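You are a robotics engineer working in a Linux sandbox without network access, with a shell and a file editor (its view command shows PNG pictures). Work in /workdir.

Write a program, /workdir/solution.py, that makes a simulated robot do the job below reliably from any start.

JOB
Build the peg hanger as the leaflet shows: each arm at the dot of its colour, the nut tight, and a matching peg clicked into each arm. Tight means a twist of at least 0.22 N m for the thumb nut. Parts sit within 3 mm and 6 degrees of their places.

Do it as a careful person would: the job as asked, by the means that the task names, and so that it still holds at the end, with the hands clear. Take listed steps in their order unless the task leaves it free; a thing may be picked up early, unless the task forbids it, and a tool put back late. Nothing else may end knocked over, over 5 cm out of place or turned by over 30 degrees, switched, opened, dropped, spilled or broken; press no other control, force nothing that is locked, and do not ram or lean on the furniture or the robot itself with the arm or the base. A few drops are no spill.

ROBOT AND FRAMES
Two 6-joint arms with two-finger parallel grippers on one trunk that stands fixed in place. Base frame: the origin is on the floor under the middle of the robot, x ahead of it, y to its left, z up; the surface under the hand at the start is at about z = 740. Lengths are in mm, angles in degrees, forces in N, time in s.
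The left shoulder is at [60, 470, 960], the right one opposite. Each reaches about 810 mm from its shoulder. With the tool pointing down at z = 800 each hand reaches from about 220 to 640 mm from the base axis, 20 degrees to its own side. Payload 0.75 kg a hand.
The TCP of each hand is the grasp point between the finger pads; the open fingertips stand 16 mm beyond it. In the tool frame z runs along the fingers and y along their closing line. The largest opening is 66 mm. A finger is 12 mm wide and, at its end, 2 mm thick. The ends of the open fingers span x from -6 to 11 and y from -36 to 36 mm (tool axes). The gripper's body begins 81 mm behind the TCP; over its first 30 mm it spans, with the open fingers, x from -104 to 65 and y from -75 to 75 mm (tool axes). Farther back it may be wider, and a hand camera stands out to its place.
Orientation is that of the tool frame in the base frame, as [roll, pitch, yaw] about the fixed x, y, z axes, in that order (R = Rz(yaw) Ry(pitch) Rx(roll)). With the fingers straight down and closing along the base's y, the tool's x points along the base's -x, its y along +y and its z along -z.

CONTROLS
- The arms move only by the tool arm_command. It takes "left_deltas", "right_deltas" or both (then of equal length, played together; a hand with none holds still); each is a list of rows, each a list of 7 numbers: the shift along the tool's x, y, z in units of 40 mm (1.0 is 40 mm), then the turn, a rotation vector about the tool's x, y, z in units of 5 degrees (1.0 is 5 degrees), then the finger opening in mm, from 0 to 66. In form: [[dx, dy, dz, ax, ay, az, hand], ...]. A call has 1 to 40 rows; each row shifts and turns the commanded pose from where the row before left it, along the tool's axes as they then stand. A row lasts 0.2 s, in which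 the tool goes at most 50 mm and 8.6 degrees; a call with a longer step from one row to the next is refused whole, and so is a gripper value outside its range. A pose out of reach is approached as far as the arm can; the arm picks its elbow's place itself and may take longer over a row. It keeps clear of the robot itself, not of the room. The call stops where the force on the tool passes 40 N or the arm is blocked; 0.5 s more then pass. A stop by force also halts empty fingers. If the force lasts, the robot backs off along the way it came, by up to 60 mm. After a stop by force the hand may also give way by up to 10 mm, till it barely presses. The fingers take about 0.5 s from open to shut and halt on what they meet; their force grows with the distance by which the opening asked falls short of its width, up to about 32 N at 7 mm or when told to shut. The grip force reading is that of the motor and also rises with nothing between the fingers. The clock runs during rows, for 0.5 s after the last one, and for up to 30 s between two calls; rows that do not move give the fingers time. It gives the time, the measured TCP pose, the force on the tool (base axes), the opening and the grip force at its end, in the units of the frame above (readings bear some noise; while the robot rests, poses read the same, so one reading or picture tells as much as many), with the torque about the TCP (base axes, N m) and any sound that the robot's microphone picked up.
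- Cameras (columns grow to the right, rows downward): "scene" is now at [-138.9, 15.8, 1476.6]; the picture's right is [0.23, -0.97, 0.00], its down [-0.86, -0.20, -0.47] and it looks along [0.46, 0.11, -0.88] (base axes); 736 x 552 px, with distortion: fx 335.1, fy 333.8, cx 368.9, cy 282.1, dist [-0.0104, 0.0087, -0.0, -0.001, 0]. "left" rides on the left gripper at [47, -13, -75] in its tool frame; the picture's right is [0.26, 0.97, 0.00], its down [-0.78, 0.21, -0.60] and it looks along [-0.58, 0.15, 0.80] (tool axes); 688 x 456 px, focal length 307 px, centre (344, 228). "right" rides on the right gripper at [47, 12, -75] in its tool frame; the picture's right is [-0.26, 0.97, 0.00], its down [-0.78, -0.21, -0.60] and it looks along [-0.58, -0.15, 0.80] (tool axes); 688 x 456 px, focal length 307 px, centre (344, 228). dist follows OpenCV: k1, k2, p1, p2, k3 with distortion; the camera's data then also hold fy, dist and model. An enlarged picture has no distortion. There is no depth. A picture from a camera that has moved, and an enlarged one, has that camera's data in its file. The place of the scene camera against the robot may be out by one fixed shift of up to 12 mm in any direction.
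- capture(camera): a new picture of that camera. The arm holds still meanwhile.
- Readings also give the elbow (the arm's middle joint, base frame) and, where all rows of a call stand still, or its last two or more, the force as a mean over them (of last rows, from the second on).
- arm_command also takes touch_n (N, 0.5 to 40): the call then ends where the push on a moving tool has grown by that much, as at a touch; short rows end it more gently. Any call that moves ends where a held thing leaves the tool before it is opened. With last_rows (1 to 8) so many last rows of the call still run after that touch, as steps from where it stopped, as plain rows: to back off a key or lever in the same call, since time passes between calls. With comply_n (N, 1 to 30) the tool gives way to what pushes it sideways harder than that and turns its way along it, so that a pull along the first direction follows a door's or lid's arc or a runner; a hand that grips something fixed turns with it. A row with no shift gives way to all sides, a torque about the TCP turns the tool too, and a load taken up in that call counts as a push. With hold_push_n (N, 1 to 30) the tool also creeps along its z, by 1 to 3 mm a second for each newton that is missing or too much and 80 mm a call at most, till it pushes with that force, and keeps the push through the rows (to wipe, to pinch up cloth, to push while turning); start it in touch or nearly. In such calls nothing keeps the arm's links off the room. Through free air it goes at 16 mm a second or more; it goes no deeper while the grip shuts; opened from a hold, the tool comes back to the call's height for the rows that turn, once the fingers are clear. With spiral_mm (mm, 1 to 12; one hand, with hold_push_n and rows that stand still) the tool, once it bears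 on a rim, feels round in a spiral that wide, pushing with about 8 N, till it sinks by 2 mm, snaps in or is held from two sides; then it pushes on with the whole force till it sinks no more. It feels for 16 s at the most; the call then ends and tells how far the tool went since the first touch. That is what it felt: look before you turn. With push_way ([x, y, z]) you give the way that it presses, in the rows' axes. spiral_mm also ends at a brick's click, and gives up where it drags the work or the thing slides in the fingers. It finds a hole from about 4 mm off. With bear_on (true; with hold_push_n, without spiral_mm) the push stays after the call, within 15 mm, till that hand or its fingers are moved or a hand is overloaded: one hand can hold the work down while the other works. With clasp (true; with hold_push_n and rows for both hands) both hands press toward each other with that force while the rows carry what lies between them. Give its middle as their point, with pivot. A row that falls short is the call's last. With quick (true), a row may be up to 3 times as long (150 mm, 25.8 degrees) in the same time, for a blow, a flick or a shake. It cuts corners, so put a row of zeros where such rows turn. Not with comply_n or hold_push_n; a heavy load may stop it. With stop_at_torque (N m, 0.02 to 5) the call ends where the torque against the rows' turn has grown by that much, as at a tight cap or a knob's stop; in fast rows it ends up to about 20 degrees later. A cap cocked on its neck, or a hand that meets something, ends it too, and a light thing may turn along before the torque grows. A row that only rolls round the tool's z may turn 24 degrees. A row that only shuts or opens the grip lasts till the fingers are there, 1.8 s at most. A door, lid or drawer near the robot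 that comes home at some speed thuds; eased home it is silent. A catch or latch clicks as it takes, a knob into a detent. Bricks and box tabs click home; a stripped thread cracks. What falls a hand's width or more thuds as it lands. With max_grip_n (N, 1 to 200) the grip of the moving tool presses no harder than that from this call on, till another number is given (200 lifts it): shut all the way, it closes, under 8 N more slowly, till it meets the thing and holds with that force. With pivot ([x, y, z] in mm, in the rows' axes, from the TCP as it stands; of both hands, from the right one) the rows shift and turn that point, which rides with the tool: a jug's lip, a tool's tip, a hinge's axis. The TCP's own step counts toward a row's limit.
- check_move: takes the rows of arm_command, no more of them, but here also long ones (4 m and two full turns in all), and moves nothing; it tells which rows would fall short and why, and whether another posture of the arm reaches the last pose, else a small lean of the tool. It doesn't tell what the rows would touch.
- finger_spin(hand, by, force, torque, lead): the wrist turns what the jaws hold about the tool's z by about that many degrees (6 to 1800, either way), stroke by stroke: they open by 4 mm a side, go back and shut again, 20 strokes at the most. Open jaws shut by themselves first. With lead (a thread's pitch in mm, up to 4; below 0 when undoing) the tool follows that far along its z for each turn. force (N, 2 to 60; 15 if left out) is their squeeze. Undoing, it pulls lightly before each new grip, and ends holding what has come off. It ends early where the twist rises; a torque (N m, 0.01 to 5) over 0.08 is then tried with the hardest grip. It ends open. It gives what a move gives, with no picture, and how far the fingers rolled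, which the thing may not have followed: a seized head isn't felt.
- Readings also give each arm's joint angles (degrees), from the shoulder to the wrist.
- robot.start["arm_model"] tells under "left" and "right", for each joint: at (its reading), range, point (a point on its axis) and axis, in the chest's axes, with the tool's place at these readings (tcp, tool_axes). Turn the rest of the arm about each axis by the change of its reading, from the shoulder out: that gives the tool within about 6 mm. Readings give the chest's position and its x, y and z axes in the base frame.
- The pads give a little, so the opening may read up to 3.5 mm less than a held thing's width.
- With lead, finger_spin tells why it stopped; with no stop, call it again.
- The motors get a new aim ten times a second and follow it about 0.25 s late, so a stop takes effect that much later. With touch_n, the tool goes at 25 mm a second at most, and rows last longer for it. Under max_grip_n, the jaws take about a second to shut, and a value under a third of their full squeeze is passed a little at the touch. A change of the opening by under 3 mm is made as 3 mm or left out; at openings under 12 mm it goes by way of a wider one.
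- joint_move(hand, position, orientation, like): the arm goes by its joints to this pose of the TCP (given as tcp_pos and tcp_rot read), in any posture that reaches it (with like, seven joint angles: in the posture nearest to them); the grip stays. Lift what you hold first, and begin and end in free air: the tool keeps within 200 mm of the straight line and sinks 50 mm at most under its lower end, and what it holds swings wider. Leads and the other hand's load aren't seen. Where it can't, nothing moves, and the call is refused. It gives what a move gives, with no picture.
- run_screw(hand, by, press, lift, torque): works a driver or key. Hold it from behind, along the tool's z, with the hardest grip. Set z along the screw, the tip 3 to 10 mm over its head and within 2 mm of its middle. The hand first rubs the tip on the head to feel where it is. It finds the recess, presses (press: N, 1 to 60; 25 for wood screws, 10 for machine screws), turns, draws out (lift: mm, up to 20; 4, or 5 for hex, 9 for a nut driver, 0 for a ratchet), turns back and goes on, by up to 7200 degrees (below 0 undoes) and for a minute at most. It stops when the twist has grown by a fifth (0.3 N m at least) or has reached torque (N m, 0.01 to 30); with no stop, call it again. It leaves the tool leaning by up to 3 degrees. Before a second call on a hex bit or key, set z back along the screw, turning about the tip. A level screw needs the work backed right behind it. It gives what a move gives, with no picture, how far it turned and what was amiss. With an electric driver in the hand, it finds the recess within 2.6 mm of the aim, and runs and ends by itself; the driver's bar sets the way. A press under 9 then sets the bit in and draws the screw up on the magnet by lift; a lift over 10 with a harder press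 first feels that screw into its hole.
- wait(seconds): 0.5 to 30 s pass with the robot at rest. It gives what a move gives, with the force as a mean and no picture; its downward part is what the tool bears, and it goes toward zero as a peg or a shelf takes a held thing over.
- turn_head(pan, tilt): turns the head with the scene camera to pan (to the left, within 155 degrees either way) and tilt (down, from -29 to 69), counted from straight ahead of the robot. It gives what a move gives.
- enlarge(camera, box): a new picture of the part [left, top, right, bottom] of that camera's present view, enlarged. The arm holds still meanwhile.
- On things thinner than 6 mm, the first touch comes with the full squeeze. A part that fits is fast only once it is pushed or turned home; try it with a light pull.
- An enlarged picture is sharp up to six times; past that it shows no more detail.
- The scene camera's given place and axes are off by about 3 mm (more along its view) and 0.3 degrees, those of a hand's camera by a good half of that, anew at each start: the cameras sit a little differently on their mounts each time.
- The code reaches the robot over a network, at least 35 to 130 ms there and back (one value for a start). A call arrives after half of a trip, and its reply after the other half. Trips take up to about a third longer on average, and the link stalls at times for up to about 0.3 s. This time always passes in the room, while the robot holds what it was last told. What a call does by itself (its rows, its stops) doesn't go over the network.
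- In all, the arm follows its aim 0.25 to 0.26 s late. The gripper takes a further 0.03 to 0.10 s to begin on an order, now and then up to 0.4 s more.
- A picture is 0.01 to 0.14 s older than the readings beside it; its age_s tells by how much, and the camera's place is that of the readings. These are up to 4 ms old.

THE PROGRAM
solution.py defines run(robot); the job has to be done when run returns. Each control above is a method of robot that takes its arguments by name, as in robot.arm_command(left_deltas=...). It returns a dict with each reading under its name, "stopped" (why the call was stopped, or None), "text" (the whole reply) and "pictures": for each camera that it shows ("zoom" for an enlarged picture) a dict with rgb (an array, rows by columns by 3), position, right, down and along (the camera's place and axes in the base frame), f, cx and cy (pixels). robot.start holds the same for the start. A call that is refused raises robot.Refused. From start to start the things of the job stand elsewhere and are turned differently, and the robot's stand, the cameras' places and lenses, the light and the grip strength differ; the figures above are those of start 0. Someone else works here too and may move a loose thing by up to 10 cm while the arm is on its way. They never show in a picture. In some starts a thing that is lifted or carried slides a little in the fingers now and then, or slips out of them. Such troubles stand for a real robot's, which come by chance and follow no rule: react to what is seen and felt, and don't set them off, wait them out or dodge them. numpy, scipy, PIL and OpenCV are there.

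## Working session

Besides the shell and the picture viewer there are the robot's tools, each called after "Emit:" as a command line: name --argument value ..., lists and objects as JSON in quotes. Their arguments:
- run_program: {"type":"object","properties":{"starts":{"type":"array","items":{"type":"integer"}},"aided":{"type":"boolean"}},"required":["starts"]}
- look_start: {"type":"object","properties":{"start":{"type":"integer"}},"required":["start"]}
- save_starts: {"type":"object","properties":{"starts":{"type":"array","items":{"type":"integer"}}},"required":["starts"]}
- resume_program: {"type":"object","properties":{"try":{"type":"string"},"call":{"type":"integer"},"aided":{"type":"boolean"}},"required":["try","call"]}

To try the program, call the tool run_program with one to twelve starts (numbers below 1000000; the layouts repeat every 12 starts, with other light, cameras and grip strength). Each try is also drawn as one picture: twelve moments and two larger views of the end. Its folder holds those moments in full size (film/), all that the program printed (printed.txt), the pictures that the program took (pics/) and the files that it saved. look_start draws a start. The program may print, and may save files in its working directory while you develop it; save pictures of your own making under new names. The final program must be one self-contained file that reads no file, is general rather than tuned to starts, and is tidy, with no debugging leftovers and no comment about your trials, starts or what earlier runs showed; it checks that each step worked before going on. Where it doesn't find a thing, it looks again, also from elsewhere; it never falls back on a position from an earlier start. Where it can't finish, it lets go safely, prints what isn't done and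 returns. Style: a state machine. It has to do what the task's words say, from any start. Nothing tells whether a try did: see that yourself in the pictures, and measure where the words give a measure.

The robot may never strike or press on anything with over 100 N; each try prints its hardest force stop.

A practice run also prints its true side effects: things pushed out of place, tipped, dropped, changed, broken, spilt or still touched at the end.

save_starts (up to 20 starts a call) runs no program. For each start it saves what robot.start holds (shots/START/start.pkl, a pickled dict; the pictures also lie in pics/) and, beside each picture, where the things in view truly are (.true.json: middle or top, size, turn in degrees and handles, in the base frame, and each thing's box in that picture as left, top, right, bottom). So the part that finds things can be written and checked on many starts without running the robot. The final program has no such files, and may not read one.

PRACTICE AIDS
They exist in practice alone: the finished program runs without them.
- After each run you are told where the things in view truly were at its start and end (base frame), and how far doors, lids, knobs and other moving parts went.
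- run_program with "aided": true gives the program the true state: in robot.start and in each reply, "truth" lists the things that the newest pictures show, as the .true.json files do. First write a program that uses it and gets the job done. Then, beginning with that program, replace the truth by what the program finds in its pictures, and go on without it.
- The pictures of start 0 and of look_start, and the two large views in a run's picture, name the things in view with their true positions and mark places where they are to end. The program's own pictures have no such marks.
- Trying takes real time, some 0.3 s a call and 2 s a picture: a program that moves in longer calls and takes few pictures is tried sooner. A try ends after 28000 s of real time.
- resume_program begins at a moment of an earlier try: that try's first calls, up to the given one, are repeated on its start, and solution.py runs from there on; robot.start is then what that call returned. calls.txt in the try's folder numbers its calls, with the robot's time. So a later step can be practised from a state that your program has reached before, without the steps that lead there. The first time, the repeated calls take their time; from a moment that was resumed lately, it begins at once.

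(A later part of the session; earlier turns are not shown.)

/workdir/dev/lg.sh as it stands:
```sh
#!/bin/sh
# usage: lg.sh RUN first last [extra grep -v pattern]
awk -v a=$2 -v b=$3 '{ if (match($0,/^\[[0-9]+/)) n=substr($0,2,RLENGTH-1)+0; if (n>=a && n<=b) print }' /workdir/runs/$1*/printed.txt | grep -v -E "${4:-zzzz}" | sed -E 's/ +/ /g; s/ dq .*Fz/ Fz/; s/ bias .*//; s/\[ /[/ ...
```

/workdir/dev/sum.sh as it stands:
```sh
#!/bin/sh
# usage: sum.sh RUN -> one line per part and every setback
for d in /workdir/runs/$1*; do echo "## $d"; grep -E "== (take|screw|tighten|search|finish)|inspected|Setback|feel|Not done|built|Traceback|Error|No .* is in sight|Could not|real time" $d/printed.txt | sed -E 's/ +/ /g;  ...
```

```bash
cd /workdir; sh dev/sum.sh 031
```

```text
## /workdir/runs/031_start25

[31 48s 94r] green arm 0 L(3,12 -95 t57 b68) L(3,12 0 t58 b41)  -> gap -0.2 off 0.29
[57 80s 168r] red arm -91 L(53,7 -56 t0 b78) L(53,7 -100 t0 b88) R(53,7 80 t29 b55) R(53,7 89 t29 b53)
[72 105s 220r] red arm -91 R(53,7 80 t29 b55) R(53,7 89 t29 b53)  -> gap -0.12 off 0.4
[98 132s 288r] red arm 89 L(53,7 0 t30 b74) L(53,7 -91 t29 b47) feel  -> gap -0.05 off 0.93
[127 165s 371r] green arm 178 L(3,12 -37 t27 b55) L(3,12 -120 t27 b99) R(53,7 59 t29 b56) R(53,7 -1 t29 b48)
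[140 188s 414r] green arm 178 R(53,7 59 t29 b56) R(53,7 -1 t29 b48) feel  -> gap -0.14 off 0.27
[169 220s 504r] yellow arm -45 L(38,7 -21 t50 b92) L(38,7 -45 t49 b42)  -> gap 0.07 off 0.39
[193 245s 566r] blue arm 45 L(53,7 89 t0 b93) L(53,7 40 t0 b80) R(3,12 40 t40 b68) R(3,12 44 t40 b48)
[208 269s 610r] blue arm 45 R(3,12 40 t40 b68) R(3,12 44 t40 b48)  -> gap -0.11 off 0.64
[233 295s 678r] blue arm -136 L(53,7 0 t9 b57) L(53,7 -120 t9 b62) R(53,7 59 t19 b81) R(53,7 44 t20 b63)
[248 320s 727r] blue arm -136 R(53,7 59 t19 b81) R(53,7 44 t20 b63) feel  -> gap -0.05 off 0.5
[289 362s 855r] yellow arm 135 L(53,7 -103 t20 b62) L(53,7 -44 t19 b61)  -> gap -0.09 off 0.19
[315 391s 928r] dark disc 0 L(0,6 -45 t39 b56) L(0,6 -45 t40 b57)  -> gap -0.34 off 1.28
[345 422s 1008r] teal nut 0 R(-1,9 168 t30 b105) R(-1,9 57 t29 b53) L(0,9 -167 t38 b70) L(0,9 -44 t38 b53)
[357 448s 1058r] teal nut 0 L(0,9 -167 t38 b70) L(0,9 -44 t38 b53)  -> gap 9.46 off 0.91
[386 478s 1141r] == screw
[445 668s 1959r] == tighten  -> gap 0.48 off 0.46
[460 684s 2015r] green peg 0 R(0,41 -9 t54 b73) R(0,41 37 t54 b37)  -> gap -0.02 off 0.18
[502 723s 2176r] red peg -92 R(0,20 -9 t20 b68) R(0,20 -1 t19 b55)  -> gap -0.32 off 0.19
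[536 756s 2321r] red peg 90 R(0,41 -9 t45 b54) R(0,41 59 t45 b82) L(0,20 -120 t69 b62) L(0,20 0 t69 b84)  -> gap -0.28 off 0.21
[582 813s 2515r] green peg 179 R(0,20 -9 t20 b50) R(0,20 88 t19 b55)  -> gap -0.24 off 0.34
[622 853s 2678r] yellow peg -47 R(0,41 -9 t38 b77) R(0,41 43 t38 b52)  -> gap 0.23 off 0.18
[663 892s 2846r] blue peg 45 R(0,50 81 t61 b70) R(0,50 45 t61 b28)  -> gap 0.0 off 0.21
[704 930s 3014r] blue peg -137 R(0,20 -9 t29 b51) R(0,20 133 t29 b48)  -> gap -0.02 off 0.11
[743 969s 3184r] yellow peg 134 R(0,20 -9 t38 b74) R(0,20 43 t38 b49)  -> gap -0.43 off 0.12
[783 1009s 3337r] == finish
The peg hanger is built.
real time 3337
## /workdir/runs/031_start26

[31 46s 98r] green arm 0 L(53,7 95 t0 b115) L(53,7 -140 t0 b89) L(3,12 -140 t54 b77) L(3,12 0 t54 b40)
[45 73s 146r] green arm 0 L(3,12 -140 t54 b77) L(3,12 0 t54 b40)  -> gap -0.13 off 0.42
[72 103s 225r] red arm 90 L(53,7 -177 t30^ b52) L(53,7 -90 t30^ b51)  -> gap 0.02 off 0.63
[99 133s 297r] red arm -90 L(53,7 24 t0 b46) L(53,7 -120 t0 b89) R(53,7 59 t29 b56) R(53,7 89 t29 b52)
[114 157s 341r] red arm -90 R(53,7 59 t29 b56) R(53,7 89 t29 b52)  -> gap -0.02 off 0.35
No green arm is in sight and within reach.
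[143 186s 416r] == search
No green arm is in sight and within reach.
[163 214s 475r] == finish
Not done: green arm (step 2), blue arm (step 3), yellow arm (step 3), yellow arm (step 3), blue arm (step 3), dark disc (step 4), teal nut (step 5), green peg (step 6), red peg (step 6), red
real time 475
## /workdir/runs/031_start32

[31 46s 94r] green arm -1 L(53,7 -124 t0 b62) L(53,7 -120 t0 b66) L(3,12 -120 t58 b65) L(3,12 0 t58 b45)
[45 70s 137r] green arm -1 L(3,12 -120 t58 b65) L(3,12 0 t58 b45) feel feel  -> gap -0.13 off 0.5
[100 137s 326r] red arm -92 L(53,7 -121 t0 b98) L(53,7 -59 t0 b73) R(53,7 120 t49 b64) R(53,7 88 t50 b36)
[115 159s 368r] red arm -92 R(53,7 120 t49 b64) R(53,7 88 t50 b36)  -> gap -0.08 off 0.31
[147 190s 447r] red arm 89 L(53,7 18 t20 b46) L(53,7 -100 t20 b100) L(53,7 80 t49 b56) L(53,7 -90 t50 b48)
[161 211s 493r] red arm 89 L(53,7 80 t49 b56) L(53,7 -90 t50 b48)  -> gap -0.04 off 0.43
[189 244s 579r] green arm 179 L(91,11 -42 t47 b48) L(91,11 84 t48 b59) L(53,7 39 t29 b94) L(53,7 0 t29 b52)
[203 267s 625r] green arm 179 L(53,7 39 t29 b94) L(53,7 0 t29 b52)  -> gap -0.08 off 0.72
[233 294s 695r] yellow arm -45 L(3,12 -8 t44 b104) L(3,12 -45 t43 b47)
Setback: the left hand has no clear way
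Setback: the left hand has no clear way
Setback: the left hand has no clear way
Setback: the left hand has no clear way
Setback: the left hand has no clear way
Setback: the left hand has no clear way
Setback: the left hand has no clear way
Setback: the left hand has no clear way
[242 307s 718r] == finish
Could not clear the hands: the left hand has no clear way
Not done: yellow arm (step 3), blue arm (step 3), blue arm (step 3), yellow arm (step 3), dark disc (step 4), teal nut (step 5), green peg (step 6), red peg (step 6), red peg (step 6), green
real time 718
## /workdir/runs/031_start34

[31 47s 90r] green arm 0 L(53,7 -157 t0 b75) L(53,7 -60 t0 b57) R(3,12 119 t58 b81) R(3,12 0 t58 b27)
[46 74s 139r] green arm 0 R(3,12 119 t58 b81) R(3,12 0 t58 b27)  -> gap -0.12 off 0.13
[72 102s 215r] red arm -89 L(53,7 -15 t0 b66) L(53,7 -59 t0 b73) R(53,7 120 t49 b64) R(53,7 90 t49 b44)
[87 127s 261r] red arm -89 R(53,7 120 t49 b64) R(53,7 90 t49 b44)  -> gap 0.05 off 0.6
[114 153s 327r] red arm 92 L(53,7 -71 t50 b45) L(53,7 59 t49 b78) L(53,7 -120 t49 b82) L(53,7 -88 t49 b47)
[128 176s 372r] red arm 92 L(53,7 -120 t49 b82) L(53,7 -88 t49 b47)  -> gap -0.11 off 0.47
[153 205s 444r] green arm -179 L(91,11 -33 t26 b43) L(91,11 -70 t15 b61) R(53,7 -40 t40 b55) R(53,7 0 t40 b48)
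Setback: the green arm is not where it was
[159 214s 464r] green arm -179 L(53,7 25 t50 b38) L(53,7 0 t49 b50) feel  -> gap -0.08 off 0.5
[186 248s 554r] yellow arm -44 L(66,7 -26 t20 b72) L(66,7 39 t20 b94) L(3,12 -140 t48 b57) L(3,12 -44 t48 b41)
[200 268s 595r] yellow arm -44 L(3,12 -140 t48 b57) L(3,12 -44 t48 b41) feel  -> gap 0.11 off 0.22
[227 306s 703r] blue arm 46 L(53,7 -112 t0 b70) L(53,7 20 t0 b66) R(3,12 20 t48 b49) R(3,12 45 t48 b43)
[242 330s 748r] blue arm 46 R(3,12 20 t48 b49) R(3,12 45 t48 b43)  -> gap -0.05 off 0.51
[269 358s 828r] blue arm -133 L(91,11 -21 t44 b36) L(91,11 -30 t34 b59) R(53,7 -60 t29 b66) R(53,7 46 t29 b64)
[282 384s 880r] blue arm -133 R(53,7 -60 t29 b66) R(53,7 46 t29 b64)
Setback: the blue arm is not where it was
[288 396s 904r] blue arm -133 R(53,7 -84 t20 b69) R(53,7 46 t19 b50)  -> gap -0.1 off 0.46
[319 432s 990r] yellow arm 136 L(53,7 53 t30 b36) L(53,7 -43 t29 b63)  -> gap -0.1 off 0.4
[351 466s 1080r] dark disc 0 L(0,6 -60 t39 b35) L(0,6 -52 t40 b41)  -> gap -0.27 off 1.17
[381 499s 1160r] teal nut 4 R(0,9 88 t45 b123) R(0,9 71 t45 b39)  -> gap 9.3 off 0.41
[407 524s 1227r] == screw
[465 700s 2019r] == tighten  -> gap 0.49 off 0.99
[478 713s 2060r] green peg -1 R(0,41 -11 t61 b84) R(0,41 36 t61 b23)  -> gap -0.32 off 0.18
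[518 753s 2222r] red peg -90 R(0,20 -11 t29 b88) R(0,20 0 t29 b52)  -> gap -0.3 off 0.39
[562 794s 2398r] red peg 87 R(0,50 79 t45 b51) R(0,50 59 t45 b81) L(0,20 -120 t54 b57) L(0,20 -93 t54 b45)  -> gap -0.27 off 0.04
[610 845s 2596r] green peg 177 R(0,41 -11 t29 b75) R(0,41 86 t29 b51)  -> gap 0.19 off 0.1
[647 881s 2751r] yellow peg -45 R(0,41 -11 t45 b89) R(0,41 45 t45 b43)  -> gap 0.19 off 0.41
[683 916s 2900r] blue peg 42 R(0,20 -11 t69 b84) R(0,20 120 t69 b63) L(0,41 -59 t45 b82) L(0,41 -47 t45 b38)  -> gap -0.31 off 0.2
[729 974s 3093r] blue peg -137 R(0,32 79 t19 b77) R(0,32 42 t20 b62)  -> gap 0.28 off 0.16
[773 1011s 3284r] yellow peg 132 R(0,41 -11 t45 b93) R(0,41 42 t45 b46)  -> gap -0.01 off 0.25
[811 1049s 3439r] == finish
The peg hanger is built.
real time 3439
```

View /workdir/runs/031_start34/film.png

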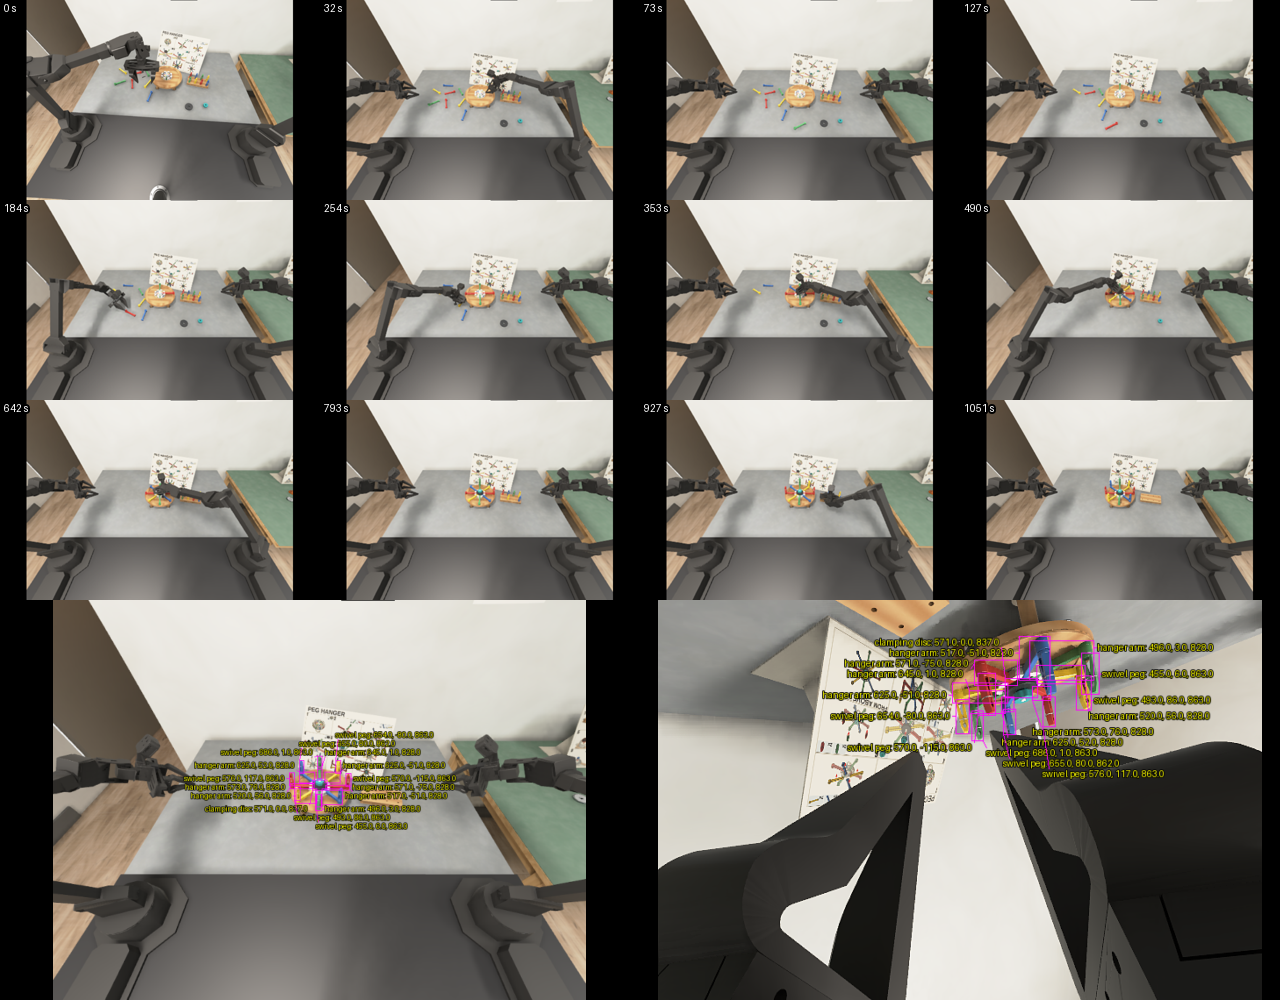

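```bash
cd /workdir; ls runs/031_start34 runs/031_start34/film; cat runs/031_start34/*.txt | grep -i -E "moved|went|nut" | head; sh dev/lg.sh 031_start34 405 478 "follow|fit|nudge" | cut -c1-100 | tail -32
```

```text
runs/031_start34:
calls.pkl
calls.txt
film
film.png
log.pkl
pics
printed.txt
solution.py

runs/031_start34/film:
00_0s.png
01_32s.png
02_73s.png
03_127s.png
04_184s.png
05_254s.png
06_353s.png
07_490s.png
08_642s.png
09_793s.png
10_927s.png
11_1051s.png
[381 499s 1160r] == take teal nut 4 R(0,9 az88 t45 b123) R(0,9 az71 t45 b39)
[407 524s 1227r]    inspected True teal nut gap 9.3 off 0.41 turn [ 0.33  1.12 -2.87]
[478 713s 2060r]    inspected True teal nut gap 0.49 off 0.99 turn [ -0.51   1.81 -15.69]
[407 524s 1227r] inspected True teal nut gap 9.3 off 0.41 turn [0.33 1.12 -2.87]
[407 524s 1227r] == choose
[407 524s 1227r] == screw
[420 566s 1388r] fingers 54 54.2 [1.4 -0.19 1.09 -0.42 -0.74 -0.24] 0.05
[434 608s 1566r] fingers 54 54.2 [0.92 -0.22 0.3 -0.29 -0.25 -0.31] 0.12
[448 650s 1760r] fingers 54 53.4 [0.13 -0.4 0.04 -0.27 -0.08 -0.19] 0.09
[462 692s 1980r] fingers 54 53.8 [0. 0.08 0.04 -0.29 -0.14 -0.41] 0.04
[465 700s 2019r] == tighten
[466 701s 2022r] fingers 54 54.2 [0.22 -0.16 0.92 -0.12 -0.24 -0.83] 0.02
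[469 706s 2033r] turn 33.9 0.17 
[469 706s 2033r] fingers 0 33.9 [0.32 0.71 0.55 0.03 0.22 -0.13] 0.17
[470 707s 2038r] turn 33.9 0.5 
[471 708s 2043r] turn 33.9 0.66 
[472 708s 2046r] fingers 54 53.8 [0.11 -1.06 -0.53 0.14 0.51 -1.01] 0.11
[475 713s 2055r] realigned [1.8 3.82 8.38 8.44 0.93 6.52 5.98 7.94]
[478 713s 2060r] inspected True teal nut gap 0.49 off 0.99 turn [-0.51 1.81 -15.69]
[478 713s 2060r] == choose
[478 713s 2060r] == take green peg -1 R(0,41 az-11 t61 b84) R(0,41 az36 t61 b23)
```

```bash
cd /workdir; ls; ls dev; wc -l src/*.py; cat src/00_head.py src/25_room.py src/30_links.py
```

```text
__pycache__
dev
m1.png
m2.png
m3.png
m_scene.png
pics
runs
shots
solution.py
src
src_v1
src_v2
src_v3
start0
_res.py
a1.py
a2.py
a3.py
a4.py
a5.py
a6.py
a7.py
ba0.py
base0.py
cal_arm.py
cal_arm2.py
cal_arm3.py
cal_hub.py
cal_hub2.py
cal_nut.py
cal_peg.py
cal_peg2.py
cal_peg3.py
cal_peg4.py
col0.py
common.py
crop.py
e1.py
e10.py
e2.py
e3.py
e4.py
e5.py
e6.py
e7.py
e8.py
e9.py
ed.py
fr0.py
fr1.py
fr2.py
fr3.py
fr4.py
fr5.py
fr6.py
g1.py
kin1.py
kin1b.py
kin2.py
kin3.py
kin4.py
lg.sh
mk.sh
mkres.py
mont.py
rec.py
replay.py
rp.py
show.py
sum.sh
sx0.pkl
t1.py
t2.py
trace.py
v12.py
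v13.py
v14.py
v15.py
v16.py
v17.py
v18.py
v19.py
v20.py
v21.py
v22.py
v23.py
v24.py
v25.py
w1.py
w2.py
w3.py
w4.py
w5.py
w6.py
w7.py
x0.py
x1.py
x10.py
x11.py
x12.py
x13.py
x2.py
x3.py
x4.py
x5.py
x6.py
x7.py
x8.py
x9.py
   124 src/00_head.py
   348 src/10_vision.py
    63 src/15_gripper.py
   142 src/20_parts.py
    33 src/25_room.py
    81 src/30_links.py
   131 src/35_finding.py
   269 src/40_hand.py
    79 src/45_eyes.py
   227 src/50_planning.py
   155 src/60_world.py
   433 src/70_job.py
  2085 total
"""Build the peg hanger with two soft arms, guided by model-based vision."""
import copy
import itertools

import cv2
import numpy as np
from scipy.optimize import least_squares
from scipy.spatial import ConvexHull
from scipy.spatial.transform import Rotation


# ---------------------------------------------------------------- rigid motions (mm, degrees)

def sin(angle):
    return np.sin(np.radians(angle))


def cos(angle):
    return np.cos(np.radians(angle))


def wrap(angle):
    return (angle + 180) % 360 - 180


def bearing(v):
    return np.degrees(np.arctan2(v[1], v[0]))


def norm(v):
    return float(np.linalg.norm(v))


def unit(v):
    return np.asarray(v, float) / np.maximum(np.linalg.norm(v, axis=-1, keepdims=True), 1e-9)


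def angle_between(a, b):
    return np.degrees(np.arccos(np.clip(unit(a) @ unit(b), -1, 1)))


def rot(vector):
    return cv2.Rodrigues(np.radians(np.asarray(vector, float)))[0]


def unrot(matrix):
    return np.degrees(Rotation.from_matrix(matrix).as_rotvec())


def rot_x(angle):
    return rot([angle, 0, 0])


def rot_y(angle):
    return rot([0, angle, 0])


def rot_z(angle):
    return rot([0, 0, angle])


def pose(rotation=None, position=(0, 0, 0)):
    frame = np.eye(4)
    if rotation is not None:
        frame[:3, :3] = rotation
    frame[:3, 3] = position
    return frame


def inverse(frame):
    return pose(frame[:3, :3].T, -frame[:3, :3].T @ frame[:3, 3])


def apply(frame, points):
    return np.asarray(points, float) @ frame[:3, :3].T + frame[:3, 3]


def apply_all(frames, points):
    return points @ np.swapaxes(frames[:, :3, :3], 1, 2) + frames[:, None, :3, 3]


def shifted(frame, shift):
    return pose(frame[:3, :3], frame[:3, 3] + shift)


def raised(frame, height):
    return shifted(frame, (0, 0, height))


def twist(frame):
    """Shift and rotation vector of a small motion."""
    return np.r_[frame[:3, 3], unrot(frame[:3, :3])]


def untwist(vector):
    return pose(rot(vector[3:]), vector[:3])


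def heading(frame):
    return bearing(frame[:3, 0])


def lean_of(frame):
    return angle_between(frame[:3, 2], UP)


def upright(yaw, position):
    return pose(rot_z(yaw), position)


def turn_onto(a, b):
    """The smallest rotation that takes direction a to direction b."""
    return rot(unit(np.cross(a, b)) * angle_between(a, b))


def about(frame, sigmas):
    """The covariance of a part's pose whose six errors are independent in a frame given in the part's axes."""
    axes = frame[:3, :3]
    carry = np.block([[axes, np.radians(np.cross(frame[:3, 3], axes.T).T)], [np.zeros((3, 3)), axes]])
    return carry @ np.diag(np.square(sigmas)) @ carry.T


UP = np.array([0.0, 0.0, 1.0])



# ---------------------------------------------------------------- obstacles

class Room:
    """Height maps, in millimetre cells, of some (shape, pose) pairs on the table, each grown by a margin."""

    CORNER, SIZE = np.array([100.0, -800.0]), np.array([1000, 1600])
    MARGINS = (1, 4, 14)

    def __init__(self, items):
        bodies = sorted((apply(frame, solid.corners) for shape, frame in items for solid in shape.solids),
                        key=lambda corners: corners[:, 2].max())
        self.maps = [np.full(self.SIZE, TABLE + margin, np.float32) for margin in self.MARGINS]
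        for corners in bodies:
            outline = cv2.convexHull(((corners[:, :2] - self.CORNER)[:, ::-1] * 16).round().astype(np.int32))
            for heights, margin in zip(self.maps, self.MARGINS):
                top = float(corners[:, 2].max() + margin)
                cv2.fillConvexPoly(heights, outline, top, shift=4)
                cv2.polylines(heights, [outline], True, top, 2 * margin - 1, shift=4)

    def height(self, points, level=0):
        cells = np.clip((points[..., :2] - self.CORNER + 0.5).astype(int), 0, self.SIZE - 1)
        return self.maps[level][cells[..., 0], cells[..., 1]]

    def clearance(self, points, level):
        """The least height of each set of points above the map of that level."""
        return (points[..., 2] - self.height(points, level)).min(-1)

    def hand_clearance(self, gripper, tools, opening):
        """The same for a gripper at work: its fingertips may come closer to things than the rest of it."""
        points = apply_all(np.reshape(tools, (-1, 4, 4)), gripper.cloud(opening))
        return np.minimum(self.clearance(points[:, :gripper.tips], 0), self.clearance(points[:, gripper.tips:], 1))


# ---------------------------------------------------------------- the robot's geometry

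def turns(axis, angles):
    """Rotations about the y (1) or z (2) axis, one for each angle."""
    a, b = (2, 0) if axis == 1 else (0, 1)
    matrices = np.zeros(np.shape(angles) + (3, 3))
    matrices[..., axis, axis] = 1
    matrices[..., a, a] = matrices[..., b, b] = cos(angles)
    matrices[..., b, a], matrices[..., a, b] = sin(angles), -sin(angles)
    return matrices


class Links:
    """The kinematics of one arm. Joints: waist, shoulder, elbow, forearm roll, wrist bend, wrist roll."""

    UPPER_ARM = np.array([59.5, 0, 300])
    FOREARM, HAND = 300.0, 199.7
    STRAIGHT = bearing(UPPER_ARM[[2, 0]])
    LOWEST = np.array([-150, -60, STRAIGHT + 18, -160, 12, -160])
    HIGHEST = np.array([150, 70, 150, 160, 116, 160])

    def __init__(self, side):
        self.sign = -1 if side == "left" else 1
        self.shoulder = np.array([60.0, -470.0 * self.sign, 960.0])

    def chain(self, angles):
        """The frames of the upper arm, the forearm, the wrist and the tool."""
        angles = np.asarray(angles, float)
        frames = np.zeros(angles.shape[:-1] + (4, 4, 4))
        frames[..., 3, 3] = 1
        upper = turns(2, self.sign * angles[..., 0]) @ turns(1, angles[..., 1])
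        fore = upper @ turns(1, angles[..., 2])
        wrist = fore @ turns(2, self.sign * angles[..., 3]) @ turns(1, angles[..., 4])
        tool = wrist @ turns(2, self.sign * angles[..., 5])
        place = self.shoulder
        for link, (axes, step) in enumerate([(upper, 0), (fore, upper @ self.UPPER_ARM),
                                             (wrist, fore[..., 2] * self.FOREARM), (tool, tool[..., 2] * self.HAND)]):
            place = place + step
            frames[..., link, :3, :3], frames[..., link, :3, 3] = axes, place
        return frames

    def forward(self, angles):
        return self.chain(angles)[..., 3, :, :]

    def jacobian(self, angles):
        """The TCP's shift (mm) and turn (degrees) for one degree of each joint."""
        upper, fore, wrist, tool = self.chain(angles)
        axes = np.array([self.sign * UP, upper[:3, 1], upper[:3, 1], self.sign * fore[:3, 2], wrist[:3, 1],
                         self.sign * tool[:3, 2]])
        pivots = np.array([upper, upper, fore, wrist, wrist, wrist])[:, :3, 3]
        return np.vstack([np.radians(np.cross(axes, tool[:3, 3] - pivots)).T, axes.T])

    def solve(self, frames):
        """The joint angles for tool poses, with the elbow up and a positive wrist bend; nan out of reach."""
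        frames = np.asarray(frames)
        x, y, z = np.moveaxis(frames[..., :3, 3] - self.HAND * frames[..., :3, 2] - self.shoulder, -1, 0)
        upper = norm(self.UPPER_ARM)
        closing = (x * x + y * y + z * z - upper ** 2 - self.FOREARM ** 2) / (2 * upper * self.FOREARM)
        bend = np.degrees(np.arccos(np.where(np.abs(closing) < 1, closing, np.nan)))
        waist = bearing((x, y))
        shoulder = (bearing((z, np.hypot(x, y))) - self.STRAIGHT
                    - bearing((upper + self.FOREARM * cos(bend), self.FOREARM * sin(bend))))
        fore = turns(2, waist) @ turns(1, shoulder + bend + self.STRAIGHT)
        hand = np.moveaxis(np.swapaxes(fore, -1, -2) @ frames[..., :3, :3], (-2, -1), (0, 1))
        return np.stack([self.sign * waist, shoulder, bend + self.STRAIGHT, self.sign * bearing(hand[:, 2]),
                         np.degrees(np.arccos(np.clip(hand[2, 2], -1, 1))),
                         self.sign * bearing((-hand[2, 0], hand[2, 1]))], -1)

    def room(self, angles):
        """The degrees left to the nearest joint limit; negative beyond one or out of reach."""
        return np.nan_to_num(np.minimum(angles - self.LOWEST, self.HIGHEST - angles).min(-1), nan=-90)

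    def lag(self, angles, direction):
        """How far the motors' aim has to lead the joints, against gravity and friction, to move them that way."""
        upper, fore, wrist, _ = self.chain(angles)[:, :2, 3]
        load = (norm(fore - upper) * np.sign(angles[1] + self.STRAIGHT) + norm(wrist - upper)) / 1000
        middle = np.array([0, 0.07 - 2.4 * load, -0.1, 0, -0.2, 0])
        width = np.array([0.15, 0.48 + 0.9 * load, 0.45, 0.15, 0.22, 0.15])
        return middle + width * direction
```

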